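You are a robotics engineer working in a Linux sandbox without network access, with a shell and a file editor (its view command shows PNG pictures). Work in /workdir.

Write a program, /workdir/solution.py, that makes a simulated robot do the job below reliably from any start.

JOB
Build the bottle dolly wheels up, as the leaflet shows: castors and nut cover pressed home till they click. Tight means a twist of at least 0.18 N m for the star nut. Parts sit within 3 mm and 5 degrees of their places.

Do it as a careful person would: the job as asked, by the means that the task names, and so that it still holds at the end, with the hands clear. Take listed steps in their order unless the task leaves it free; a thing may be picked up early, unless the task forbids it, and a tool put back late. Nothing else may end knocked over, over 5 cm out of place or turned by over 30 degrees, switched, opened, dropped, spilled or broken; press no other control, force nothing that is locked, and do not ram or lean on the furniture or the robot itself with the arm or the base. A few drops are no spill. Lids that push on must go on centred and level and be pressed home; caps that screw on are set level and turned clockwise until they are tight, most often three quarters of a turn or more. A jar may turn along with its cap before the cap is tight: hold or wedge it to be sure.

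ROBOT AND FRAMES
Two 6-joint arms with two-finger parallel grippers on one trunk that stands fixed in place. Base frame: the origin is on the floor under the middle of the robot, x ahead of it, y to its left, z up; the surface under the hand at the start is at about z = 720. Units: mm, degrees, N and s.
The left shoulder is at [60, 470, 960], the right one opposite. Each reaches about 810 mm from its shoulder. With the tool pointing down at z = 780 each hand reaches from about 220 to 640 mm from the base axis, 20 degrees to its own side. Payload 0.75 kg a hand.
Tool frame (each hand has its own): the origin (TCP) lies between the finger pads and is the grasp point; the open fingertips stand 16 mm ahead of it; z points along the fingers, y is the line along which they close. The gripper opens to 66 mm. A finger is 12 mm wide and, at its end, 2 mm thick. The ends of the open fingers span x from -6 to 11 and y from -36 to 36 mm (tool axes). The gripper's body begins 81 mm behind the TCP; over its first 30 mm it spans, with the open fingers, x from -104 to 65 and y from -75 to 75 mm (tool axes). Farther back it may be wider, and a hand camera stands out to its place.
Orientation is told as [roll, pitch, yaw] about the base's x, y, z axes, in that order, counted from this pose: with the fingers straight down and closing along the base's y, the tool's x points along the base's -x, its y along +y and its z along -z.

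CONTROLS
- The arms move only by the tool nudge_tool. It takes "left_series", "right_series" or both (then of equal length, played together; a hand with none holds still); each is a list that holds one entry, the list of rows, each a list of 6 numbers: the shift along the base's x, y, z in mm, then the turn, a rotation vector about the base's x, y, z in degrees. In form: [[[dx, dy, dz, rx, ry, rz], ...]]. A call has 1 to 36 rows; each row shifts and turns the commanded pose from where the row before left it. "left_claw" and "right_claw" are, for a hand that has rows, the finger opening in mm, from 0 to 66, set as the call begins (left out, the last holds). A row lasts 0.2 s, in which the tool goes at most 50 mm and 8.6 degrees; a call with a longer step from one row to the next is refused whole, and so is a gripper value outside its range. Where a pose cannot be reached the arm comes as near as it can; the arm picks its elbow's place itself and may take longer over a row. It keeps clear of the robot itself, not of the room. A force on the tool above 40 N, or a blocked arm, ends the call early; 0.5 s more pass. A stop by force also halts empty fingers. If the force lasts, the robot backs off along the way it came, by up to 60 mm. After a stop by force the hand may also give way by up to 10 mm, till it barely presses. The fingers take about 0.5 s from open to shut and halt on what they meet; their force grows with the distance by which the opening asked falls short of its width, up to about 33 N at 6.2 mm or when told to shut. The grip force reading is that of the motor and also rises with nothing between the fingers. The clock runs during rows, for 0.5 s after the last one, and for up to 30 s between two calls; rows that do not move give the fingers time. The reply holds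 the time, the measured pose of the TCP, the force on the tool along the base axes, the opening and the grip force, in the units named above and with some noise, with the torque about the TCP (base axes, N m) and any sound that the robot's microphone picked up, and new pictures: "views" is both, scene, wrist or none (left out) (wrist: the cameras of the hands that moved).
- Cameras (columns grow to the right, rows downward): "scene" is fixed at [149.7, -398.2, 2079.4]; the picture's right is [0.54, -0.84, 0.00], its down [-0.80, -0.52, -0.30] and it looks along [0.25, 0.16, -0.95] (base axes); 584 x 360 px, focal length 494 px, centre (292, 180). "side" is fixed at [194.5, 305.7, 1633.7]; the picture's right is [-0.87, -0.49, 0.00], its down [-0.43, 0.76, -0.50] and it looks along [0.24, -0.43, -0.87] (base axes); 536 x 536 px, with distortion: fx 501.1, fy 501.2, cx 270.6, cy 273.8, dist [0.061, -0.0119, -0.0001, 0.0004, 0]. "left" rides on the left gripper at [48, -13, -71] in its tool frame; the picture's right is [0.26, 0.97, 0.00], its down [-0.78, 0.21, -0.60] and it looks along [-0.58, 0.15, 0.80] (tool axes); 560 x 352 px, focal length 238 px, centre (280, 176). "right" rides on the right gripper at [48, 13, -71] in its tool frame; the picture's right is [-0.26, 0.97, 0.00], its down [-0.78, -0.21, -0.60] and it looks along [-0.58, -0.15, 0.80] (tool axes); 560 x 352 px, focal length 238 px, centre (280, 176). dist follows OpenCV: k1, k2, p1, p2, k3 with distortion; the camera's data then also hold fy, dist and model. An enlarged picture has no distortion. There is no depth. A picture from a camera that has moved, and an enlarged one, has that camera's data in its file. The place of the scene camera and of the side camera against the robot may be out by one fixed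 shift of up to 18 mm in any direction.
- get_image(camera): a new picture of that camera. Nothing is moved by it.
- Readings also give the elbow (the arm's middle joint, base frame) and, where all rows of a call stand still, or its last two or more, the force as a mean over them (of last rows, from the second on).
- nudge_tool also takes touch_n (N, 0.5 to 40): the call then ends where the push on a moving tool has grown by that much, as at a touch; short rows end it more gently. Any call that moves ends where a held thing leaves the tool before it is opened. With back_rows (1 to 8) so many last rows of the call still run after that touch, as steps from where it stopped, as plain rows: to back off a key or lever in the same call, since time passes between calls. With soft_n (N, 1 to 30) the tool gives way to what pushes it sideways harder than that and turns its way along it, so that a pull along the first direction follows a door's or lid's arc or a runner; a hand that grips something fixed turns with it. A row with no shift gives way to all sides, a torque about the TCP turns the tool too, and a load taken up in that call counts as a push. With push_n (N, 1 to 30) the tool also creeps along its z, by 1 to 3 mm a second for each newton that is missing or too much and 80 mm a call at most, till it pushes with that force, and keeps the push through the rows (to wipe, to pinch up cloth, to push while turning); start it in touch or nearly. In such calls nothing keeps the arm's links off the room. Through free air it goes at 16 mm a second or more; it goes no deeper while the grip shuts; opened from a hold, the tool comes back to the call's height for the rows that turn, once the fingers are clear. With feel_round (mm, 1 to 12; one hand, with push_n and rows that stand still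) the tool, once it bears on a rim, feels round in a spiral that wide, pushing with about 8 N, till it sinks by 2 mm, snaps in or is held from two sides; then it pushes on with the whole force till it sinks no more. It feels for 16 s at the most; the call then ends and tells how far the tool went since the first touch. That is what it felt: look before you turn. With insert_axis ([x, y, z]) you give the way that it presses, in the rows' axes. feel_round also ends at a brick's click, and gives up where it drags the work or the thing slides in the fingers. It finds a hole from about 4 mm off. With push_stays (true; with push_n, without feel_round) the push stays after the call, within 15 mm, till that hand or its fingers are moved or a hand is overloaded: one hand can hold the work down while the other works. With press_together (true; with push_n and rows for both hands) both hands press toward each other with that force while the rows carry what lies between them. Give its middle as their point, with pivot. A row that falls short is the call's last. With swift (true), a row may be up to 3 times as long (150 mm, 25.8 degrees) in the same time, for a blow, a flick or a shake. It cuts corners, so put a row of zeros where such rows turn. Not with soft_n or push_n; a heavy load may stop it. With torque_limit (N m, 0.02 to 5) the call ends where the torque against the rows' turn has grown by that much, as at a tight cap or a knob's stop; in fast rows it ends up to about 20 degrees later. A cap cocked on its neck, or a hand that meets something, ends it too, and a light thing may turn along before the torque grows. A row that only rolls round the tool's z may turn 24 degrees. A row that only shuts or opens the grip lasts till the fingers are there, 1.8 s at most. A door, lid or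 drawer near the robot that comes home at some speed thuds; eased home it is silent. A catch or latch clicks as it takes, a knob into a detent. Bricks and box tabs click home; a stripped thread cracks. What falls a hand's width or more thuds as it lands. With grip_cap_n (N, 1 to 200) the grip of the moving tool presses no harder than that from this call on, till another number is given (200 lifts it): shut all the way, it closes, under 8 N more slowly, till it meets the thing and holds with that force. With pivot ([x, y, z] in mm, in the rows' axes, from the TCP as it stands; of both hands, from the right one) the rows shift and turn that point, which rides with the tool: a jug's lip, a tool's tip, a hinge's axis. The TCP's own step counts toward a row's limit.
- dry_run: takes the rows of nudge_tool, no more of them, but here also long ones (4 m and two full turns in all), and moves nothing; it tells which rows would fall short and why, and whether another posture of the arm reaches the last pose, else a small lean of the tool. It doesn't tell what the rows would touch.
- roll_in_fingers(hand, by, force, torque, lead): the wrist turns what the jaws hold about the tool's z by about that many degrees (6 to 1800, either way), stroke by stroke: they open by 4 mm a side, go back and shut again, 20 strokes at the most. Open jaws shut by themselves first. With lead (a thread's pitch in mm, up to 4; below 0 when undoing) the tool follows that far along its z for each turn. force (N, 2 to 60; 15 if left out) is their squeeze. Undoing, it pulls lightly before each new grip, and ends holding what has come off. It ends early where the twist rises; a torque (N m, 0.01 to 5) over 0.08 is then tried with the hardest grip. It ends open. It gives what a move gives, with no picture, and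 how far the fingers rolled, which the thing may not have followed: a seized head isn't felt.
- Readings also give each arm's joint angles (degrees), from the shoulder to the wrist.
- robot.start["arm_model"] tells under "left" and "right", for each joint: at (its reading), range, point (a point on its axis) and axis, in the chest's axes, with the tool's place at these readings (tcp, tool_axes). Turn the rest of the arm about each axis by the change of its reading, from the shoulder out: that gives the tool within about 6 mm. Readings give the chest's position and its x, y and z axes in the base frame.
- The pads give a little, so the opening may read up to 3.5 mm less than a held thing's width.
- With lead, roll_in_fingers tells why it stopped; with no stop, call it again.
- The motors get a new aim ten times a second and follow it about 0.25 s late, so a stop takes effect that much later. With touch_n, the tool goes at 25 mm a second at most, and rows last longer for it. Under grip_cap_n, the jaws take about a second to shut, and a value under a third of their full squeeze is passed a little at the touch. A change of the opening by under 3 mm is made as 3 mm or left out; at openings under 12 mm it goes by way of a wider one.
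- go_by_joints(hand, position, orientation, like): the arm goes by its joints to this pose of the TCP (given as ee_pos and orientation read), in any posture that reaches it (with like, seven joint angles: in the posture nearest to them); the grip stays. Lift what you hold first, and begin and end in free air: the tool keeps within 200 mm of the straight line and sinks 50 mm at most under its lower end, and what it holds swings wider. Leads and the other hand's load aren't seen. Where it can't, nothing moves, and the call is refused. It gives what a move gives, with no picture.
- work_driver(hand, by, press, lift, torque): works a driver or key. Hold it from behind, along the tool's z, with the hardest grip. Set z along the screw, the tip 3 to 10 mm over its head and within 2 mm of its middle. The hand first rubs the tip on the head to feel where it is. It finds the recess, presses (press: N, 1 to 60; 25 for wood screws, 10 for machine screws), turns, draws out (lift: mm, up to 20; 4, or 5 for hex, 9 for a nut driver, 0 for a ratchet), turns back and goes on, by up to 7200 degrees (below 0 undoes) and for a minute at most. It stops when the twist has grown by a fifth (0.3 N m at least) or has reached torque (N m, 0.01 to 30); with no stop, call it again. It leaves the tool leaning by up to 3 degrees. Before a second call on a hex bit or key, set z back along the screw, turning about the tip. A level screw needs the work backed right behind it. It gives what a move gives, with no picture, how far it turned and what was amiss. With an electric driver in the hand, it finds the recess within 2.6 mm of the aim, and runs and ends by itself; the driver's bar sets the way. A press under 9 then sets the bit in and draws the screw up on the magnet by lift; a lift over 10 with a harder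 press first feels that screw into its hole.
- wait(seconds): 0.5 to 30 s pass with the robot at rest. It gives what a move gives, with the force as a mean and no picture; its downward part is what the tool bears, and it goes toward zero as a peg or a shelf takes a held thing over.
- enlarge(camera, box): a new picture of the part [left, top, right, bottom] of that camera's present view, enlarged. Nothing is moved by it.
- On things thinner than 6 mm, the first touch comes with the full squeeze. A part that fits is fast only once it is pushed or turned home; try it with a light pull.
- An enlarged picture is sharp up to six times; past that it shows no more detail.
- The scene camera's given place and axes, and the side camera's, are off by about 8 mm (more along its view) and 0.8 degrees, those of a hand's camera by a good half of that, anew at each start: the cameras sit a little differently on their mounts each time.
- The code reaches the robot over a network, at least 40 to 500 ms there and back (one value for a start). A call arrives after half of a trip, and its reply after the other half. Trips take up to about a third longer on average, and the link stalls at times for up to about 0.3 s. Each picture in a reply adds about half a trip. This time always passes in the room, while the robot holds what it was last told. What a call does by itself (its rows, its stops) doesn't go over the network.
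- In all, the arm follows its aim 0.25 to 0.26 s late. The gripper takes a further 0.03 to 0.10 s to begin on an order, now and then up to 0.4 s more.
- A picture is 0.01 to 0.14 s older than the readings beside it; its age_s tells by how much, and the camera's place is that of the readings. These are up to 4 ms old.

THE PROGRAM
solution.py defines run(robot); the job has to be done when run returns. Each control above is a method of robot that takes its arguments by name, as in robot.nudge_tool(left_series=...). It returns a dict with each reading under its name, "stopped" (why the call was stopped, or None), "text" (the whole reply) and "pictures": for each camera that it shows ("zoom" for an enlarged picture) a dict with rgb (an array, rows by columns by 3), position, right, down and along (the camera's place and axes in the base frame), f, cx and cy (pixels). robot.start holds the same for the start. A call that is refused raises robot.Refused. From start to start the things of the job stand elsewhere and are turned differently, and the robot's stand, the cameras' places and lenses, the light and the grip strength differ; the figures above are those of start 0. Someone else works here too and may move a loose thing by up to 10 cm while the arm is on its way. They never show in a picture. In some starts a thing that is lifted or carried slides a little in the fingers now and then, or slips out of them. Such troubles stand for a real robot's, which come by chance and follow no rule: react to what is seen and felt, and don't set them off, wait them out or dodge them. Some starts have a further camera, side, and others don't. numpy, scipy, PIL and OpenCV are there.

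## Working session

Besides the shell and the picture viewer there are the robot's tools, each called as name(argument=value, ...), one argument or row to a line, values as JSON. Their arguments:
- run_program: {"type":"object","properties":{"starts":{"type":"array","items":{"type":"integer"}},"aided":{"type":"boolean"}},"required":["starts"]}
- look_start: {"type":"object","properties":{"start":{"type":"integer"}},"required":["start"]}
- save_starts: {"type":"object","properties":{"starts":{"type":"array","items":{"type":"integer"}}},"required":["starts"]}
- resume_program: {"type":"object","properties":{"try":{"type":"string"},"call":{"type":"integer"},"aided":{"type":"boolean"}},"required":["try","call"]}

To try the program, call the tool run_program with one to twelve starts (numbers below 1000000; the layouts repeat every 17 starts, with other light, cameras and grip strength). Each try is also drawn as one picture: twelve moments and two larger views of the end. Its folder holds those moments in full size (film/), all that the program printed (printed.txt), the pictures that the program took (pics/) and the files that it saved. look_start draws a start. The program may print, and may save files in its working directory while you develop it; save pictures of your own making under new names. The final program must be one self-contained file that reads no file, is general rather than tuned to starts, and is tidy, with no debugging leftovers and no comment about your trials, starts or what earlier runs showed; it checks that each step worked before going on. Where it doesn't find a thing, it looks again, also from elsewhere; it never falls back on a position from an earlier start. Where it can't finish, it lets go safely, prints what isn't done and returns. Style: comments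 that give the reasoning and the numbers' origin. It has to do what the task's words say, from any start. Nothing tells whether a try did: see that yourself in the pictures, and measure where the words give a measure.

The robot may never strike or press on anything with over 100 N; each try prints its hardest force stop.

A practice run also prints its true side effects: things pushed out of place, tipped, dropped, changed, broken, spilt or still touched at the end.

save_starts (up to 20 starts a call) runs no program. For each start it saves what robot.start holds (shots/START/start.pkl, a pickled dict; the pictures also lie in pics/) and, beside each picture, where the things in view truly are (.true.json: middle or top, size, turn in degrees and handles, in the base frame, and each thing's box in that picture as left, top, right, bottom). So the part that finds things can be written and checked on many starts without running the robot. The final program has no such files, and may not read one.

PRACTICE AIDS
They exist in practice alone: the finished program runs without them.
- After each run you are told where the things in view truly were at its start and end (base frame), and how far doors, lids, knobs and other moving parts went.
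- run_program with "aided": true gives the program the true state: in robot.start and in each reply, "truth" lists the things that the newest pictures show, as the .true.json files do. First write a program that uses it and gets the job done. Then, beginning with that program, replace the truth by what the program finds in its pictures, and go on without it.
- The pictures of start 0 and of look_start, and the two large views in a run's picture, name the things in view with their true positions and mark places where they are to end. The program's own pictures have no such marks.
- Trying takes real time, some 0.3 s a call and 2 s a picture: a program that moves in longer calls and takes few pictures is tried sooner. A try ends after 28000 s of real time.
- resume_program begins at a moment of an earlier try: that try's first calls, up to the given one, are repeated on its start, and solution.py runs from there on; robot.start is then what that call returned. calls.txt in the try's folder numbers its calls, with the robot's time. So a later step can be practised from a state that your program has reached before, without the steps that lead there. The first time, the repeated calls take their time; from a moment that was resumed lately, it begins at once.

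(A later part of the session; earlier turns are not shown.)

```bash
cd /workdir; cat src/f_bench.py src/g_look.py src/h_calibrate.py
```

```text
# ---------------------------------------------------------------------------------------------
# The bench: what is known to be where, and moving the hands among it.
# ---------------------------------------------------------------------------------------------

PARKED = {'left': np.array([40.0, -25, 115, 0, 80, 0]), 'right': np.array([-40.0, -25, 115, 0, 80, 0])}
ROOM = 20.0  # kept free in travel, where the hand lags and cuts corners


class Thing:
    def __init__(self, kind, where):
        self.kind, self.shape, self.pose = kind, kind.shape, where

    @property
    def centre(self):
        return place(self.pose, self.shape.centre)

    @property
    def tilt(self):
        return angle_between(self.pose[:3, 2], UP)

    def surround(self, reach):
        """Points that span the thing and this much round it."""
        corners = box((-reach, reach), (-reach, reach), (0,))
        return (place(self.pose, self.shape.hull)[:, None] + corners).reshape(-1, 3)


def travel_time(a, b):
    """Roughly, in seconds: the wrist turns by 42 degrees a second, the big joints by 25."""
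    return np.max(np.abs(a - b) / [25, 25, 30, 42, 42, 42], -1)


class Bench:
    def __init__(self, robot):
        self.robot = robot
        self.left, self.right = Hand(robot, 'left'), Hand(robot, 'right')
        self.things = []
        self.wall = None
        # Until the parts are known, the hands keep above the tallest: a castor in its block.
        self.floor = TABLE + 78

    def other(self, hand):
        return self.left if hand is self.right else self.right

    def all(self, kind):
        return [thing for thing in self.things if thing.kind is kind]

    def obstacles(self, hand, ignore=()):
        other = self.other(hand)
        fixed = [(ROBOT_DECK, pose())] + ([] if self.wall is None else [(WALL, self.wall)])
        return ([(t.shape, t.pose) for t in self.things if t is not hand.load and t not in ignore]
                + fixed + other.fingers() + other.body(other.q))

    def gap(self, parts, obstacles, limit=ROOM):
        """The least distance of these (shape, pose) pairs from the table and the obstacles."""
        points = np.vstack([place(where, shape.skin) for shape, where in parts])
        limit = min(limit, points[:, 2].min() - self.floor)
        for shape, where in obstacles:
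            if any(np.linalg.norm(place(at, part.centre) - place(where, shape.centre))
                   < part.radius + shape.radius + limit for part, at in parts):
                limit = shape.distance(place(inv(where), points), limit)
        return limit

    def room(self, hand, q, opening=None, ignore=(), loaded=True):
        tool = hand.tool_at(q)
        parts = hand.fingers(tool, opening) + hand.body(q)
        if loaded and hand.load:
            parts.append((hand.load.shape, tool @ hand.hold))
        return self.gap(parts, self.obstacles(hand, ignore))

    def passes(self, hand, stops, opening):
        """Whether the way through these postures has full room, except near its tight ends."""
        path = np.vstack([np.linspace(a, b, int(travel_time(a, b) * 10) + 2)[1:] for a, b in zip(stops, stops[1:])])
        tips = hand.tool_at(path)[:, :3, 3]
        needed = np.full(len(path), ROOM - 0.1)
        for end in (stops[0], stops[-1]):
            away = np.linalg.norm(tips - hand.tool_at(end)[:3, 3], axis=1)
            needed = np.minimum(needed, self.room(hand, end, opening) - 2 + 0.2 * away)
        return all(self.room(hand, q, opening) >= least for q, least in zip(path, needed))

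    def detours(self, hand, goal):
        def raised(q, height):
            tool = hand.tool_at(q)
            inward = unit((SHOULDERS[hand.side] - tool[:3, 3]) * [1, 1, 0])
            ways = [shifted(tool, height * (UP + share * inward)) for share in (0, 0.3, 0.7)]
            return [hand.joints(way) for way in ways if np.isfinite(hand.strain(way))][:1]

        yield []
        for height in (30, 70, 130, 200):
            up, down = raised(hand.q, height), raised(goal, height)
            yield from (up, down, up + down)
        yield raised(hand.q, 100) + [PARKED[hand.side]] + raised(goal, 100)

    def go(self, hand, goal, rest=0, opening=None):
        """Takes a hand to a posture by the shortest way that is free."""
        widest = max(hand.width, opening or 0)
        for stops in self.detours(hand, goal):
            if self.passes(hand, [hand.q, *stops, goal], widest):
                return hand.follow([*stops, goal], rest=rest, opening=opening)
        raise Setback(f'the {hand.side} hand has no free way')

    def park(self, *hands):
        for hand in hands:
            if travel_time(hand.q, PARKED[hand.side]) > 0.2:
                self.go(hand, PARKED[hand.side])


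# ---------------------------------------------------------------------------------------------
# Looking for things: first with the scene camera, then closely with a hand's.
# ---------------------------------------------------------------------------------------------

# The tool's turns that are tried for a look. What lies ahead on the tool's axis shows between the
# fingertips.
VIEW_AXES = np.array([rz(yaw) @ ry(lean) @ rx(roll) @ DOWN_AXES for yaw in range(-180, 180, 15)
                      for lean in range(-48, 37, 12) for roll in range(-30, 31, 15)])
# Doubts about a pose, along and about the base's axes: of a thing that may lie anyhow, and of one
# that stands flat.
LOOSE, STANDING = np.array([10, 10, 6, 10, 10, 15.0]), np.array([10, 10, 3, 1, 1, 15.0])
# Squares (x, y, reach) that cover the table as far as the hands can get.
FIELD = [(x, y, 135) for y in (-530, -260, 10, 280) for x in (340, 610)]
# The share of a thing's edges that must be in view to find it, and to follow it from a known pose.
LEAST_SEEN, GLIMPSE = 0.25, 0.02


def convincing(sighting, least_seen=LEAST_SEEN, bar=0.78):
    """Right fits bear out some 75 % of the edges, wrong ones 55 % at the most."""
    return sighting.edges + sighting.colour / 4 > bar and sighting.colour > 0.3 and sighting.seen > least_seen


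class Lookout(Bench):
    def __init__(self, robot):
        super().__init__(robot)
        self.scene = camera_pose(robot.start['pictures']['scene'])

    def overhead(self, points):
        """A picture from the scene camera, enlarged about these points."""
        data = enlarged(self.robot, 'scene', self.robot.start['pictures']['scene'], self.scene, points)
        hands = [part for hand in (self.left, self.right) for part in hand.body(hand.q) + hand.fingers()]
        return Picture(data, self.scene, hands + [(ROBOT_DECK, pose())])

    def in_the_way(self, picture, centre, radius, subject=None):
        """The known things that may hide some of a ball from the camera, and the other hand."""
        eye = picture.pose[:3, 3]
        farther = max(self.left, self.right, key=lambda hand: np.linalg.norm((hand.tool @ hand.mount)[:3, 3] - eye))
        return [(shape, where) for shape, where in [(t.shape, t.pose) for t in self.things if t is not subject]
                + farther.fingers() + farther.body(farther.q)
                if np.linalg.norm(np.cross(place(where, shape.centre) - centre, unit(eye - centre))) < shape.radius + radius]

    def vacant(self, shape, where, subject=None):
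        """Whether a shape could be there, without being in a known thing."""
        core = place(where, thinned(shape.skin, 200))
        return all(np.mean(t.shape.depth(place(inv(t.pose), core)) > -2) < 0.15
                   for t in self.things if t is not subject and t.kind not in (TRAY, RACK)
                   and np.linalg.norm(t.centre - place(where, shape.centre)) < t.shape.radius + shape.radius)

    def examine(self, picture, shape, guesses, spread, subject=None, capture=4.0, free=False):
        """The best fit from some guessed poses; with free, of those clear of all other things."""
        def best_of(starts, capture, best):
            for where in starts:
                view = picture.behind(self.in_the_way(picture, place(where, shape.centre), shape.radius, subject))
                sighting = fit(view, shape, where, spread, capture=capture)
                if (sighting.score > best.score and sighting.seen > LEAST_SEEN
                        and (not free or self.vacant(shape, sighting.pose, subject))):
                    best = sighting
            return best

        found = best_of(guesses, capture, Sighting(pose()))
        if shape is CASTOR.shape and found.edges > 0.55:
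            # Seen from behind, only a few close and parallel edges tell a castor's turn about its
            # axle. The fit may have caught the wrong ones, which puts it off by steps of 3 degrees.
            turns = [found.pose @ turned(pose(), (0, turn, 0), AXLE) for turn in (-7, -3.5, 3.5, 7)]
            found = best_of(turns, 0, found)
        return found

    def doubt(self, picture, kind, stances):
        """The scene camera is too far off to tell a thing's height, or a slight tilt."""
        loose = kind is CASTOR or any(s[2, 2] < 0.99 for s in stances)
        distant = [1, 1, 0.1, 1, 1, 1] if loose else [1, 1, 0.1, 0.05, 0.05, 1]
        return (LOOSE if loose else STANDING) * (distant if picture.pose is self.scene else 1)

    def identify(self, picture, thing, reach, stances):
        """Searches round a thing's place for it, in all these stances."""
        shape, spread, guesses = thing.shape, self.doubt(picture, thing.kind, stances), []
        for _, where in sweep(picture, shape, stances, thing.centre, reach, 3)[:200]:
            apart = (offset(where, guess, shape.centre) for guess in guesses)
            if (len(guesses) < 8 and all(np.linalg.norm(a / [6, 6, 6, 20, 20, 20]) > 1 for a in apart)
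                    and self.vacant(shape, where, thing)):
                guesses.append(where)
        best = self.examine(picture, shape, guesses, spread, thing, free=True)
        for _ in range(3 * (spread[3] > 1)):  # a fair fit may lie beside a good one
            if 0.48 < best.edges < 0.74:
                guesses = [moved(best.pose, np.r_[0, 0, 0, turn], shape.centre)
                           for turn in np.vstack([np.eye(3), -np.eye(3)]) * 14]
                best = max(best, self.examine(picture, shape, guesses, spread, thing, free=True),
                           key=lambda s: s.score)
        return best

    def spot(self, eye, kind, stances, square, wanted):
        """Up to so many new things of a kind in a square (x, y, reach), in pictures from an eye.
        A wide picture only proposes places; a close picture of each decides."""
        centre, reach = np.array([*square[:2], TABLE + 20]), square[2]
        around = reach + kind.shape.radius
        picture = eye(centre + box((-around, around), (-around, around), (0,)))
        found, tried = [], []
        few = stances if len(stances) < 200 else stances[:24] + stances[24::5]
        for score, where in sweep(picture, kind.shape, few, centre, reach, wanted + 3):
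            thing = Thing(kind, where)
            if score < 0.4 or len(found) == wanted or len(tried) == wanted + 3:
                break
            if (thing.centre[0] > 205 and all(np.linalg.norm(thing.centre - t) > 25 for t in tried)
                    and self.vacant(kind.shape, where)):
                tried.append(thing.centre)
                sighting = self.identify(eye(thing.surround(30)), thing, 25, stances)
                if convincing(sighting):
                    thing.pose = sighting.pose
                    found.append(thing)
                    self.things.append(thing)
        return found

    def locate(self, hand, thing, thorough=False):
        """Corrects a thing's pose from where the hand is, and returns whether it was found. It
        is expected at its last place, but someone may have moved it by up to 10 cm."""
        kind, picture = thing.kind, hand.picture(thing.surround(15))
        spread = LOOSE if thing.tilt > 5 or kind is CASTOR else STANDING
        best = self.examine(picture, thing.shape, [thing.pose], spread, thing)
        for reach in (20, 110):
            if convincing(best) and not (thorough and reach == 20):
                break
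            picture = picture if reach == 20 else hand.picture(thing.surround(reach))
            stances = kind.usual + kind.rare * (thorough and reach == 20)
            stances = [thing.pose] if thing is self.other(hand).load else stances
            best = max(best, self.identify(picture, thing, reach, stances), key=lambda s: s.score)
        if convincing(best):
            thing.pose = kind.nearest_twin(best.pose, thing.pose)
        return convincing(best)

    def locate_neighbours(self, hand, thing):
        """Corrects the poses of what the fingers have to miss when they go for a thing."""
        picture = hand.picture(thing.surround(70))
        for other in self.things:
            if other is not thing and other.shape.distance(place(inv(other.pose), [thing.centre]), 70) < 70:
                tray = other.kind in (TRAY, RACK)
                view = picture.behind(self.in_the_way(picture, other.centre, other.shape.radius, other))
                sighting = fit(view, other.shape, other.pose, (3, 3, 1, 0.2, 0.2, 1) if tray else (3,) * 6)
                if convincing(sighting) or tray and sighting.edges > 0.5 and sighting.seen > 0.15:
                    other.pose = sighting.pose

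    def inspect(self, hand, thing, thorough=False):
        """Goes to look at a thing, if need be from two sides, and returns whether it was found."""
        first = None
        for _ in range(2):
            self.view(hand, thing.centre, 60 + 0.7 * thing.shape.radius, first)
            if self.locate(hand, thing, thorough):
                self.locate_neighbours(hand, thing)
                return True
            first = hand.q
        return False

    def nearer_hand(self, point):
        return self.left if point[1] > 0 else self.right

    def search(self, kind, wanted, likely):
        """Looks for things of a kind till so many are known: in the likely squares and then all
        over the table, with the scene camera and then with the hands' cameras."""
        everywhere = sorted(FIELD, key=lambda square: np.hypot(*np.subtract(square[:2], likely[0][:2])))
        for by_hand, squares, stances in ((False, likely, kind.usual), (True, likely, kind.usual + kind.rare),
                                          (False, everywhere, kind.usual + kind.rare),
                                          (True, everywhere, kind.usual + kind.rare)):
            for square in squares:
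                missing = wanted - len(self.all(kind))
                if missing <= 0:
                    return
                hand = self.nearer_hand(square)
                if by_hand:
                    self.park(self.other(hand))
                    try:
                        self.view(hand, np.array([*square[:2], TABLE]), 220)
                    except Setback:
                        continue
                else:
                    self.park(self.left, self.right)
                self.spot(hand.picture if by_hand else self.overhead, kind, stances, square, missing)
        if len(self.all(kind)) < wanted:
            raise Setback(f'a {kind.name} is nowhere in sight')

    def viewpoints(self, hand, point, back):
        """Postures for a look at a point from about back mm ahead of the fingers, the best first:
        steep, unstrained, near at hand, and with nothing in the line of sight."""
        backs = np.repeat([back, 1.5 * back, 2.2 * back], len(VIEW_AXES))
        axes = np.tile(VIEW_AXES, (3, 1, 1))
        tools = pose(point - backs[:, None] * axes[:, :, 2], axes)
        postures, eyes = hand.joints(tools), (tools @ hand.mount)[:, :3, 3]
        costs = (hand.strain(tools) + (angle_between(eyes - point, UP) / 25) ** 2
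                 + 0.4 * travel_time(postures, hand.q) + 3 * (backs / back - 1))
        for k in np.argsort(costs)[:min(300, np.isfinite(costs).sum())]:
            if self.room(hand, postures[k], 66) >= ROOM:
                yield postures[k]

    def view(self, hand, point, back, unlike=None):
        """Takes a hand where it sees a point, from another side than from the posture unlike."""
        for q in self.viewpoints(hand, point, back):
            if unlike is None or angle_between(*((hand.tool_at(p) @ hand.mount)[:3, 3] - point for p in (q, unlike))) > 20:
                return self.go(hand, q, 2, None if hand.load else 66)
        raise Setback(f'the {hand.side} hand cannot get a view')


# ---------------------------------------------------------------------------------------------
# Calibration. The joints read up to 4 degrees wrong, each by a constant amount, and the cameras
# sit a few mm off. Both follow from looking at the hub from several postures.
# ---------------------------------------------------------------------------------------------

class Calibration:
    """Unknown are six joint offsets, the camera's shift and turn on its mount, and the hub's
    x, y, z and yaw."""

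    DOUBT = np.array([2.5] * 6 + [5] * 3 + [0.5] * 3 + [200, 200, 2.5, 60])
    NOISE = np.repeat([0.3, 0.1], 3)  # what this model leaves unexplained in a sighting

    def __init__(self, hand, hub):
        self.hand = hand
        self.prior = np.r_[np.zeros(12), hub[:2, 3], TABLE, heading(hub[:3, 0])]
        self.guess, self.covariance = self.prior, np.diag(self.DOUBT ** 2)
        self.reads, self.seen, self.weights, self.misfit = [], [], [], 0.0

    @property
    def hub(self):
        return pose(self.guess[12:15], rz(self.guess[15]))

    def mount(self, guess):
        return self.hand.given_mount @ pose(guess[6:9], rot(guess[9:12]))

    def misses(self, guess, reads, seen):
        hubs = forward(self.hand.side, reads + guess[:6]) @ self.mount(guess) @ seen
        return np.c_[(hubs[:, :3, :3] - np.eye(3)) @ HUB.shape.centre + hubs[:, :3, 3] - guess[12:15],
                     rotvec(hubs[:, :3, :3] @ rz(-guess[15]))]

    def add(self, picture, sighting):
        self.reads.append(self.hand.q)
        self.seen.append(inv(picture.pose) @ HUB.nearest_twin(sighting.pose, self.hub))
        covariance = np.linalg.inv(sighting.information) + np.diag(self.NOISE ** 2)
        self.weights.append(np.linalg.cholesky(np.linalg.inv(covariance)).T)
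        reads, seen, weights = np.array(self.reads), np.array(self.seen), np.array(self.weights)
        result = least_squares(lambda guess: np.r_[(weights @ self.misses(guess, reads, seen)[..., None]).ravel(),
                                                   (guess - self.prior) / self.DOUBT], self.guess)
        self.guess, self.covariance = result.x, np.linalg.inv(result.jac.T @ result.jac)
        self.misfit = np.sqrt(np.mean(result.fun ** 2))
        self.hand.offsets, self.hand.mount = self.guess[:6].copy(), self.mount(self.guess)

    def telling_postures(self):
        """Postures that look at the hub, in the order of how much they would tell for their time."""
        axes = np.tile(VIEW_AXES, (3, 1, 1))
        backs = np.repeat([105, 150, 210], len(VIEW_AXES))
        tools = pose(place(self.hub, HUB.shape.centre) - backs[:, None] * axes[:, :, 2], axes)
        # The first looks keep higher, as the hand may yet be 40 mm lower than it reads.
        lowest = TABLE + (150 if len(self.reads) < 3 else 118)
        tools = tools[(self.hand.strain(tools) < 0.5) & (tools[:, 2, 3] > lowest)]
        reads, seen = self.hand.joints(tools), inv(tools @ self.hand.mount) @ self.hub
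        slopes = np.stack([self.misses(self.guess + 0.01 * step, reads, seen) for step in np.eye(16)], -1)
        slopes = (slopes - self.misses(self.guess, reads, seen)[..., None]) / 0.01 / (2 * self.NOISE[:, None])
        gain = np.linalg.slogdet(np.eye(6) + slopes @ self.covariance @ np.swapaxes(slopes, 1, 2))[1]
        slant = angle_between((tools @ self.hand.mount)[:, :3, 3] - self.hub[:3, 3], UP)
        cost = 0.25 * travel_time(reads, self.hand.q) + (np.maximum(slant - 25, 0) / 15) ** 2 + 2 * strain(reads)
        return reads[np.argsort(cost - gain)]


class Surveyor(Lookout):
    def spot_hub(self):
        """The hub's pose as the scene camera sees it, with the hands out of its way."""
        self.park(self.left, self.right)
        squares = [(*hub.centre[:2], 20) for hub in self.all(HUB)] + [(430, -40, 240), (430, -40, 400)]
        self.things = [thing for thing in self.things if thing.kind is not HUB]
        for square in squares:
            for hub in self.spot(self.overhead, HUB, HUB.usual, square, 1):
                return hub.pose
        raise Setback('the hub is not in sight')

    def sight_hub(self, hand, calibration):
        hub, = self.all(HUB)
        hub.pose = calibration.hub
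        for reach, slack in ((20, 0), (45, 28), (150, 42))[len(calibration.reads) < 3:]:
            picture = hand.picture(hub.surround(reach))
            guesses = [found for height in range(-slack, slack + 1, 14) for found in sweep(
                picture, HUB.shape, [shifted(s, height * UP) for s in HUB.usual], hub.centre, reach, 1)[:2]]
            guesses = [where for _, where in sorted(guesses, key=lambda found: -found[0])[:3]]
            sighting = self.examine(picture, HUB.shape, guesses, (30, 30, 30, 8, 8, 8), hub, 6)
            if convincing(sighting):
                return calibration.add(picture, sighting)

    def calibrate(self, hand):
        """Calibrates a hand, and makes it agree with the scene camera about the hub. The first
        hand then sets the scene camera's place, and the scene camera that of the second."""
        before = self.spot_hub()
        if self.wall is None:
            self.wall = pose([before[0, 3] + 150, -250, TABLE])
        hand.offsets, hand.base, hand.mount = np.zeros(6), np.zeros(3), hand.given_mount
        calibration, visited = Calibration(hand, before), []
        while len(calibration.reads) < 9 and len(visited) < 14 and calibration.misfit < 4:
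            fresh = (q for q in calibration.telling_postures()[:400] if all(travel_time(q, v) > 0.3 for v in visited))
            goal = next((q for q in fresh if self.room(hand, q, 66) >= ROOM), None)
            if goal is None:
                break
            visited.append(goal)
            self.go(hand, goal, 3, 66)
            self.sight_hub(hand, calibration)
        after = HUB.nearest_twin(self.spot_hub(), calibration.hub)
        if np.linalg.norm(after[:2, 3] - before[:2, 3]) > 3:
            raise Setback('the hub was moved while the hand looked at it')
        if len(calibration.reads) < 6 or calibration.misfit > 2.5:
            raise Setback(f'the looks of the {hand.side} hand at the hub do not agree')
        twist = wrap(heading(after[:3, 0]) - heading(calibration.hub[:3, 0]))
        hand.offsets[0] += twist
        hand.base = UP * (TABLE - calibration.hub[2, 3])
        seen = shifted(turned(calibration.hub, twist * UP, SHOULDERS[hand.side]), hand.base)
        if hand is self.right:
            self.scene = shifted(self.scene, seen[:3, 3] - after[:3, 3])
            self.all(HUB)[0].pose = seen
        else:
            hand.base += (after[:3, 3] - seen[:3, 3]) * [1, 1, 0]
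```

```bash
cd /workdir; cat src/i_handle.py src/j_dolly.py
```

```text
# ---------------------------------------------------------------------------------------------
# Picking up and putting down.
# ---------------------------------------------------------------------------------------------

class Grips:
    """Ways to hold a part: the tool's poses in the part's frame and what each costs, with the
    part's width between the fingers and their opening on the way there."""

    def __init__(self, girth, opening, choices):
        self.girth, self.opening = girth, opening
        self.tools, self.costs = (np.array(column) for column in zip(*choices))


def backed(tool, distance):
    return tool @ pose([0, 0, -distance])


def from_above(point, turn, lean=0, roll=0):
    """With lean below 0 the fingers point away from the camera's side."""
    return pose(point, rz(turn) @ ry(lean) @ rx(roll) @ DOWN_AXES)


def by_the_middle(heights, turns, leans):
    """Grips with the fingertips, which stand 16 mm ahead of the tool's point, at the first of these
    heights or, for want of room, at a later one."""
    return [(backed(from_above((0, 0, height + 5 + abs(lean) / 14), turn, lean), 11), (lean / 15) ** 2 + k)
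            for k, height in enumerate(heights) for turn in turns for lean in leans]


BY_STUD = Grips(13, 40, by_the_middle((30,), range(0, 360, 15), range(-40, 41, 8)))
BY_BOSS = Grips(37.4, 56, by_the_middle((6,), range(0, 360, 15), range(-30, 31, 6)))
BY_FLANGE = Grips(45, 62, by_the_middle((2, 5), range(0, 360, 15), range(-42, 43, 6)))
UPRIGHT = Grips(45, 62, by_the_middle((1,), range(0, 360, 5), (0,)))
BY_RIM = Grips(28, 48, by_the_middle((2, 4.5), range(0, 360, 15), range(-36, 37, 6)))
BY_SIDES = Grips(30, 44, [(from_above((x, 0, 23), 180, lean), (lean / 20) ** 2 + (x + 5) / 30)
                          for x in (-5, 7, 20) for lean in range(-30, 11, 5)])
BY_WAIST = Grips(30, 44, [(from_above((0, 0, 23), turn, lean), (lean / 20) ** 2)
                          for turn in (0, 180) for lean in range(-30, 31, 10)])
# Leaning across an arm holds it by its edges, which will do for carrying it.
ANYHOW = Grips(30, 48, [(from_above((x, 0, 23 + 0.3 * abs(roll)), turn, lean, roll),
                         (lean / 25) ** 2 + (roll / 10) ** 2 + abs(x) / 25)
                        for x in (-25, 0, 25) for turn in (0, 180) for lean in range(-40, 41, 10)
                        for roll in range(-30, 31, 6)])
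# The wheel is on the far side from the camera, which would else see nothing of the fork.
BY_EARS = Grips(27.8, 48, [(from_above((4, 0, 43), 0, lean), (lean / 15) ** 2) for lean in range(-25, 26, 5)])
BY_STEM = Grips(11, 32, [(pose((0, 0, 5), rz(around) @ ry(90)) @ backed(from_above((0, 0, 0), turn, lean), short),
                          (lean / 20) ** 2 + (short - 5) / 5)
                         for around in range(0, 360, 10) for turn in (0, 180) for lean in range(-30, 31, 15)
                         for short in (5, 9)])


class Handler(Surveyor):
    def clear_at(self, hand, tool, openings, ignore=(), extra=()):
        """The room for the gripper at a pose and on its way in."""
        obstacles = self.obstacles(hand, ignore) + list(extra)
        return min(self.gap(hand.fingers(backed(tool, back), opening) + hand.body(hand.joints(backed(tool, back))),
                            obstacles, 6) for back, opening in itertools.product((0, 15, 35), openings))

    def choose(self, hand, thing, grips, targets=None):
        """The best of these grips on a thing, and the best of the targets (poses for the thing)
        with it, as (cost, tool in the thing's frame, target); None if there is none."""
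        tools = thing.pose @ grips.tools
        costs = (grips.costs + hand.strain(tools) + hand.strain(backed(tools, 55))
                 + 0.1 * travel_time(hand.joints(tools), hand.q) + (angle_between(tools[:, :3, 2], -UP) / 45) ** 4)
        if targets is not None:
            ends = np.array(targets)[None] @ grips.tools[:, None]
            later = (hand.strain(ends) + hand.strain(shifted(ends, 50 * UP))
                     + 0.1 * travel_time(hand.joints(ends), hand.joints(tools)[:, None]))
            costs = costs + later.min(1)
        best = None
        for k in np.argsort(costs)[:min(150, np.isfinite(costs).sum())]:
            if best and costs[k] > best[0]:
                break
            room = min(self.clear_at(hand, tools[k], [grips.opening]),
                       self.clear_at(hand, tools[k], [grips.girth], [thing]))
            target = None
            if room > 1 and targets is not None:
                usable = np.argsort(later[k])[:min(6, np.isfinite(later[k]).sum())]
                target = next((targets[j] for j in usable
                               if self.clear_at(hand, ends[k, j], [grips.girth + 12], [thing]) > 1), None)
                room = -1 if target is None else room
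            cost = costs[k] + (4 - min(room, 4)) ** 2 / 3
            if room > 1 and (best is None or cost < best[0]):
                best = cost, grips.tools[k], target
        return best

    def reach_for(self, hand, thing, grips, grip):
        """Brings the open fingers round a thing, after a last look at it from just before."""
        skin = place(inv(grip), thing.shape.skin)
        mouth = 20 - skin[(np.abs(skin[:, :2]) < [14, 40]).all(1), 2].min()
        self.go(hand, hand.joints(backed(thing.pose @ grip, max(55, mouth + 10))), 2, grips.opening)
        before = thing.pose
        if not self.locate(hand, thing):
            raise Lost(thing)
        if np.linalg.norm(offset(thing.pose, before, grip[:3, 3]) / [8, 8, 8, 8, 8, 8]) > 1:
            raise Setback(f'the {thing.kind.name} was not where it had been')
        tool = thing.pose @ grip
        hand.check(hand.shift(hand.line_up(tool, tool[:3, 2], mouth, within=1.0)))
        miss = tool[:3, 3] - hand.tool[:3, 3]
        if np.linalg.norm(miss) > 6:
            hand.shift(-tool[:3, 2] * mouth)
            raise Setback(f'the fingers did not get round the {thing.kind.name}')
        if miss @ tool[:3, 2] > 1:
            hand.check(hand.shift(tool[:3, 2] * (miss @ tool[:3, 2])))

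    def close_on(self, hand, thing, grips, grip):
        """The pads draw the part into their middle and square it to them."""
        hold = inv(hand.tool) @ thing.pose
        hand.grip(0)
        if not -5 < hand.width - grips.girth < 6:
            hand.grip(grips.opening)
            hand.shift(-hand.tool[:3, 2] * 40)
            raise Setback(f'the fingers did not get hold of the {thing.kind.name}')
        hold = moved(hold, offset(inv(grip), hold, grip[:3, 3]) * [0, 1, 0, 1, 0, 1], grip[:3, 3])
        hand.load, hand.hold, hand.girth, hand.grips, hand.clicked = thing, hold, hand.width, grips, False

    def measure_hold(self, hand):
        """Finds how the load sits in the fingers, which shift it as they close and may let it slide.
        As it must be there, a lower bar will do: the dark parts show few edges from so near."""
        thing, picture = hand.load, hand.picture(hand.load.surround(6))
        slips = np.vstack([np.eye(6), -np.eye(6)])[::2] * [7, 7, 7, 12, 12, 12]
        best = Sighting(thing.pose)
        for steps in ([np.zeros(6)], slips):
            guesses = [hand.tool @ moved(hand.hold, step, place(inv(hand.hold), (0, 0, 0))) for step in steps]
            best = max(best, self.examine(picture, thing.shape, guesses, (3, 3, 3, 4, 4, 4), thing, 4),
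                       key=lambda sighting: sighting.score - 0.02 * (sighting is not best))
            if convincing(best):
                break
        if convincing(best, bar=0.68):
            thing.pose, hand.hold = best.pose, inv(hand.tool) @ best.pose
        return convincing(best, bar=0.68)

    def grasp(self, hand, things, grips, targets=None):
        """Looks at whichever of the things is the easiest to take to one of the targets, shuts
        the fingers on it, and returns that target."""
        for thing in things[:1] if len(things) == 1 else self.by_ease(hand, things, grips, targets):
            if not self.inspect(hand, thing):
                raise Lost(thing)
            choice = self.choose(hand, thing, grips, targets)
            if choice:
                self.reach_for(hand, thing, grips, choice[1])
                self.close_on(hand, thing, grips, choice[1])
                return choice[2]
        raise NoGrip(f'the {hand.side} hand finds no grip on the {things[0].kind.name}')

    def by_ease(self, hand, things, grips, targets):
        choices = [(self.choose(hand, thing, grips, targets), thing) for thing in things]
        return [thing for _, thing in sorted((c for c in choices if c[0]), key=lambda c: c[0][0])]

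    def lift(self, hand, height=40):
        hand.follow(hand.straight(shifted(hand.tool, height * UP), 8), pace=10, rest=1)
        self.measure_hold(hand)

    def let_go(self, hand, back=45):
        hand.relax()
        opening, hand.load = hand.girth + 16, None
        hand.grip(opening)
        hand.follow(hand.straight(backed(hand.tool, back), 10), pace=15, rest=1)

    def meeting(self, giver, taker, grips):
        """Where the giver should hold its load, and by which of the grips the taker should get it
        there. Both hands point down as far as they can, and keep low in case it falls."""
        turns = Rotation.random(4000, random_state=0).as_matrix()
        easy = np.argsort(grips.costs)[:3]
        pointing = np.array([inv(giver.hold)[:3, 2], grips.tools[easy[0], :3, 2]])
        turns = turns[((turns @ pointing.T)[:, 2] < -0.35).all(1)]
        places = box(range(270, 480, 50), range(-160, 161, 40), range(810, 980, 40))
        poses = pose(places[:, None], turns).reshape(-1, 4, 4)
        tools = poses @ inv(giver.hold)
        costs = giver.strain(tools) + giver.strain(backed(tools, 45)) + (poses[:, 2, 3] - TABLE) / 120
        poses, tools, costs = (column[np.isfinite(costs)] for column in (poses, tools, costs))
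        takes = poses[:, None] @ grips.tools[easy]
        costs = costs[:, None] + grips.costs[easy] + taker.strain(takes) + taker.strain(backed(takes, 70))
        for k, j in zip(*np.unravel_index(np.argsort(costs, None)[:min(200, np.isfinite(costs).sum())], costs.shape)):
            q, after = giver.joints(tools[k]), giver.body(giver.joints(tools[k])) + giver.fingers(tools[k])
            if (self.room(giver, q) >= ROOM and self.room(taker, taker.joints(takes[k, j]), grips.opening) >= ROOM
                    and self.clear_at(taker, takes[k, j], [grips.opening, grips.girth], [giver.load], after) > 2):
                return q, grips.tools[easy[j]]
        raise Setback('the hands cannot meet')

    def hand_over(self, giver, grips):
        taker, thing = self.other(giver), giver.load
        self.park(taker)
        posture, grip = self.meeting(giver, taker, grips)
        self.go(giver, posture, 2)
        # The arms may disagree by some mm up here, so the taker goes by its own looks.
        self.go(taker, taker.joints(backed(thing.pose @ grip, 75)), 2, grips.opening)
        if not self.locate(taker, thing):
            giver.grip(0)
            giver.check(True)
            raise Setback(f'the {thing.kind.name} is not to be seen in the {giver.side} hand')
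        self.reach_for(taker, thing, grips, grip)
        self.close_on(taker, thing, grips, grip)
        giver.load = None
        self.let_go(giver)
        self.park(giver)

    def put_down(self, hand, target):
        """Sets the load on the table or a tray."""
        self.go(hand, hand.joints(shifted(target, 30 * UP) @ inv(hand.hold)))
        hand.check(hand.shift(hand.line_up(shifted(target, -3 * UP) @ inv(hand.hold), -UP, 9, within=2.0), pace=3))
        thing = hand.load
        self.let_go(hand)
        thing.pose = pose([*thing.pose[:2, 3], target[2, 3]], target[:3, :3])


# ---------------------------------------------------------------------------------------------
# The dolly as far as it is built: where it stands, and bringing parts to their seats on it.
# ---------------------------------------------------------------------------------------------

class Seat:
    """A place for a part: its pose on the member that bears it, and the point of the part that has
    to find the way in. That point first touches at the height mouth above its place; it is known
    to be in when it is lower than entered and less than slack aside."""

    def __init__(self, kind, bearer, at, mouth, entered, slack=4.0, point=(0, 0, 0)):
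        self.kind, self.bearer, self.at, self.point = kind, bearer, at, np.array(point)
        self.mouth, self.entered, self.slack = mouth, entered, slack
        self.part, self.clicked = None, False


class Builder(Handler):
    def __init__(self, robot):
        super().__init__(robot)
        self.hub = Thing(HUB, pose())
        self.members = [self.hub]  # with poses in the dolly's frame

    @property
    def dolly(self):
        return next(thing for thing in self.things if thing.kind.name in ('hub', 'dolly'))

    def mounted(self, kind):
        return [member for member in self.members if member.kind is kind]

    def target(self, seat, like=None):
        """A seat's pose; for a part that may be turned anyhow, with the turn of like."""
        where = self.dolly.pose @ seat.bearer.pose @ seat.at
        return where if like is None or seat.kind.repeats == 1 else nearest_turn(where, like, 0)

    def rebuild(self):
        dolly = self.dolly
        dolly.kind = assembly([(member.kind, member.pose) for member in self.members])
        dolly.shape = dolly.kind.shape

    def misfit(self, thing, seat):
        """The shift and turn by which a part is off a seat."""
        return offset(thing.pose, self.target(seat, thing.pose), seat.point)

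    def engaged(self, thing, seat):
        off = self.misfit(thing, seat)
        return np.linalg.norm(off[:2]) < seat.slack and -4 < off[2] < seat.entered and np.linalg.norm(off[3:5]) < 15

    def seated(self, thing, seat):
        """The task allows 3 mm and 5 degrees; some of that is left for the error of the look."""
        off = offset(thing.pose, self.target(seat, thing.pose), thing.shape.centre)
        return np.linalg.norm(off[:3]) < 2.4 and np.linalg.norm(off[3:]) < 4

    def track(self, hand, seat):
        """Refits the dolly in a picture of a seat's surroundings, and then by itself the member
        that bears the seat, as each has some play. Returns the dolly's sighting. The end of one
        arm is enough to follow a dolly that has stayed put, but not one that has turned."""
        dolly, reach = self.dolly, 50 + seat.kind.shape.radius
        picture = hand.picture(place(self.target(seat), seat.point) + box((-reach, reach), (-reach, reach), (0,)))
        picture = picture.behind(self.in_the_way(picture, dolly.centre, dolly.shape.radius, dolly))
        level = pose([*dolly.pose[:2, 3], TABLE], rz(heading(dolly.pose[:3, 0])))
        whole = fit(picture, dolly.shape, dolly.pose, (3, 3, 1, 0.1, 0.1, 0.4), level)
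        for capture in (4, 10):
            if whole.edges < 0.7 and whole.seen > 2 * GLIMPSE:
                whole = max(whole, fit(picture, dolly.shape, dolly.pose, (10, 10, 1, 0.1, 0.1, 15), level, capture),
                            key=lambda sighting: sighting.score)
        if convincing(whole, GLIMPSE):
            dolly.pose = whole.pose
            self.refit(picture, seat.bearer)
        return whole

    def sight(self, hand, seat):
        """Brings the dolly's pose up to date, however far it has moved within the picture."""
        return (convincing(self.track(hand, seat), GLIMPSE)
                or self.locate(hand, self.dolly) and convincing(self.track(hand, seat), GLIMPSE))

    def refit(self, picture, member):
        frame = self.dolly.pose
        view = picture.behind([(m.shape, frame @ m.pose) for m in self.members if m is not member])
        sighting = fit(view, member.shape, frame @ member.pose, (1.5, 1.5, 0.02, 0.02, 0.02, 1), capture=2.5)
        if convincing(sighting):
            member.pose = inv(frame) @ sighting.pose

    def best_spot(self):
        """Where to build: the right hand must reach the middle upright, to press and turn there;
        the dolly must be free to turn; and the nearer to the left hand the better."""
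        hub = self.dolly.pose[:3, 3]
        spots = box(np.arange(250, 620, 5), np.arange(-220, 150, 5), (TABLE,))
        # The table's edge is not seen, but it is no farther off than the trays' near corners.
        edge = min(place(t.pose, t.shape.hull)[:, 0].min() for t in self.all(TRAY) + self.all(RACK))
        room = np.min([cKDTree(place(t.pose, t.shape.skin)[:, :2]).query(spots[:, :2])[0]
                       for t in self.things if t not in (self.dolly, self.left.load, self.right.load)], 0) - DOLLY_RADIUS
        right, left = (np.linalg.norm((spots - SHOULDERS[side])[:, :2], axis=1) for side in ('right', 'left'))
        front = max(edge - 10, 235) + ARM_RADIUS + SOCKET_X
        shortfalls = [30 - room, right - 555, front - spots[:, 0], spots[:, 0] - max(hub[0], front) - 10]
        return spots[np.argmin(left + sum(np.maximum(s, 0) ** 2 for s in shortfalls) / 4)]

    def slide(self, hand, goal):
        """With the fingers on the dolly, slides and turns it on the table. They bear down a little,
        so as not to lift an arm off its peg."""
        dolly = self.dolly
        start, grip = dolly.pose, inv(dolly.pose) @ hand.tool
        change = offset(goal, start, np.zeros(3)) * [1, 1, 0, 0, 0, 1]
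        count = int(max(np.linalg.norm(change[:3]) / 10, abs(change[5]) / 5)) + 1
        hand.follow([hand.joints(shifted(moved(start, change * k / count, np.zeros(3)), -2 * UP) @ grip)
                     for k in range(1, count + 1)], pace=12, rest=1)
        dolly.pose = moved(start, offset(hand.tool @ inv(grip), start, np.zeros(3)) * [1, 1, 0, 0, 0, 1], np.zeros(3))

    def vantages(self, hand, seat, tool):
        """Postures near a tool pose from which the camera sees a seat past the load."""
        bearer = self.dolly.pose @ seat.bearer.pose
        marks = place(bearer, thinned(seat.bearer.shape.points, 150))
        weights = 1 / (30 + np.linalg.norm(marks - place(self.target(seat), seat.point), axis=1))
        options = []
        for radius, angle, height in itertools.product((35, 60, 85, 115), range(0, 360, 30), (0, 30, 60)):
            there = shifted(tool, rz(angle) @ [radius, 0, height])
            if np.isfinite(hand.strain(there)):
                view = View(hand.lens, there @ hand.mount, hand.fingers(there) + [(hand.load.shape, there @ hand.hold)])
                seen = np.average(view.shows(marks), weights=weights)
                options.append(((radius + height) / 600 - seen + 0.2 * hand.strain(there), hand.joints(there)))
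        return (q for _, q in sorted(options, key=lambda option: option[0]) if self.room(hand, q) > 8)

    def take_aim(self, hand, seat, target):
        """Looks at the seat from beside it, and at the load."""
        over = shifted(target, (seat.mouth + 30) * UP) @ inv(hand.hold)
        for q in itertools.islice(self.vantages(hand, seat, over), 0, 9, 4):
            self.go(hand, q, 2)
            held = self.measure_hold(hand)
            if self.sight(hand, seat) and held:
                return
        raise Lost(self.dolly) if held else Setback(f'the {seat.kind.name} is not to be seen in the fingers')

    def hover(self, hand, seat, target, aside):
        """Brings the load 3 mm over its seat's mouth, and aside of it by so much outward from the
        shoulder and to the left. Looks from there correct the aim. Returns the step down to the mouth."""
        outward = unit((target[:3, 3] - SHOULDERS[hand.side]) * [1, 1, 0])
        bias = aside[0] * outward + aside[1] * np.cross(UP, outward)
        for _ in range(3):
            mouth = shifted(self.target(seat, target), seat.mouth * UP + bias) @ inv(hand.hold)
            if np.linalg.norm(mouth[:3, 3] - hand.tool[:3, 3]) > 30:
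                self.go(hand, hand.joints(shifted(mouth, 25 * UP)))
            step = hand.line_up(mouth, -UP, 3, place(hand.hold, seat.point))
            self.measure_hold(hand)
            sighting = self.track(hand, seat)
            if sighting.seen > 0.14 and not convincing(sighting, GLIMPSE):
                self.lift(hand, 25)
                raise Lost(self.dolly)
            off = self.misfit(hand.load, seat)[:3] - bias
            if np.linalg.norm(off[:2] - outward[:2] * (off @ outward) / 2) < 0.8:
                break
        return unit(step) * max(off[2] - seat.mouth, 0)

    def enter(self, hand, seat, target, aside):
        """Lowers the load a little way into its seat, and returns whether it went in. The load may
        tip in the fingers instead, so a look has to tell how far it has got."""
        for step in (self.hover(hand, seat, target, aside) - (seat.mouth - seat.entered + 3.5) * UP, -3 * UP):
            hand.check(hand.shift(step, pace=2.5))
            if self.misfit(hand.load, seat)[2] > seat.entered + 1.8:
                break
            self.measure_hold(hand)
            self.track(hand, seat)
            if self.engaged(hand.load, seat):
                return True
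        self.lift(hand, 12)
        return False

    def insert(self, hand, seat, target, short=0.5):
        """Gets the load into the mouth of its seat. A hand that is held up slides away from its
        shoulder as its aim sinks on; so it starts a little short."""
        for attempt, aside in enumerate(((0, 0), (0, 0), (-0.5, 1), (-0.5, -1), (1.5, 0), (-1.5, 0), (0, 2), (0, -2))):
            if self.engaged(hand.load, seat):
                return
            if attempt % 4 == 0:
                self.take_aim(hand, seat, target)
            self.enter(hand, seat, target, np.subtract(aside, (short, 0)))
        if not self.engaged(hand.load, seat):
            raise Setback(f'the {seat.kind.name} would not go onto its seat')

    def lower(self, hand, seat):
        hand.check(hand.shift(-UP * (self.misfit(hand.load, seat)[2] + 2), pace=4))

    def bear_on(self, hand, seat, grip):
        """With the tool at this pose in its frame, presses a part down ever harder till it clicks,
        or till the fingers have slid past it. About three quarters of the push arrive."""
        for push in range(16, 53, 6):
            part = hand.tool @ inv(grip)
            target = self.target(seat, part)
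            height = offset(part, target, seat.point)[2]
            if hand.clicked or height < -2 or not hand.press([shifted(target, height * UP) @ grip], push):
                break
        seat.clicked = hand.clicked

    def confirm(self, hand, thing, seat):
        """Checks by a look that a part that was let go sits on its seat, and counts it in."""
        thing.pose = self.target(seat, thing.pose)
        for fresh_view in (False, True):
            if fresh_view:
                self.view(hand, thing.centre, 110, hand.q)
            if self.locate(hand, thing) and self.sight(hand, seat) and self.seated(thing, seat):
                where = self.target(seat, thing.pose)
                where = moved(where, offset(thing.pose, where, seat.point) * [0.5, 0.5, 0, 0, 0, 1], seat.point)
                seat.part = Thing(thing.kind, inv(self.dolly.pose) @ where)
                self.things.remove(thing)
                self.members.append(seat.part)
                return self.rebuild()
        raise Lost(thing)
```

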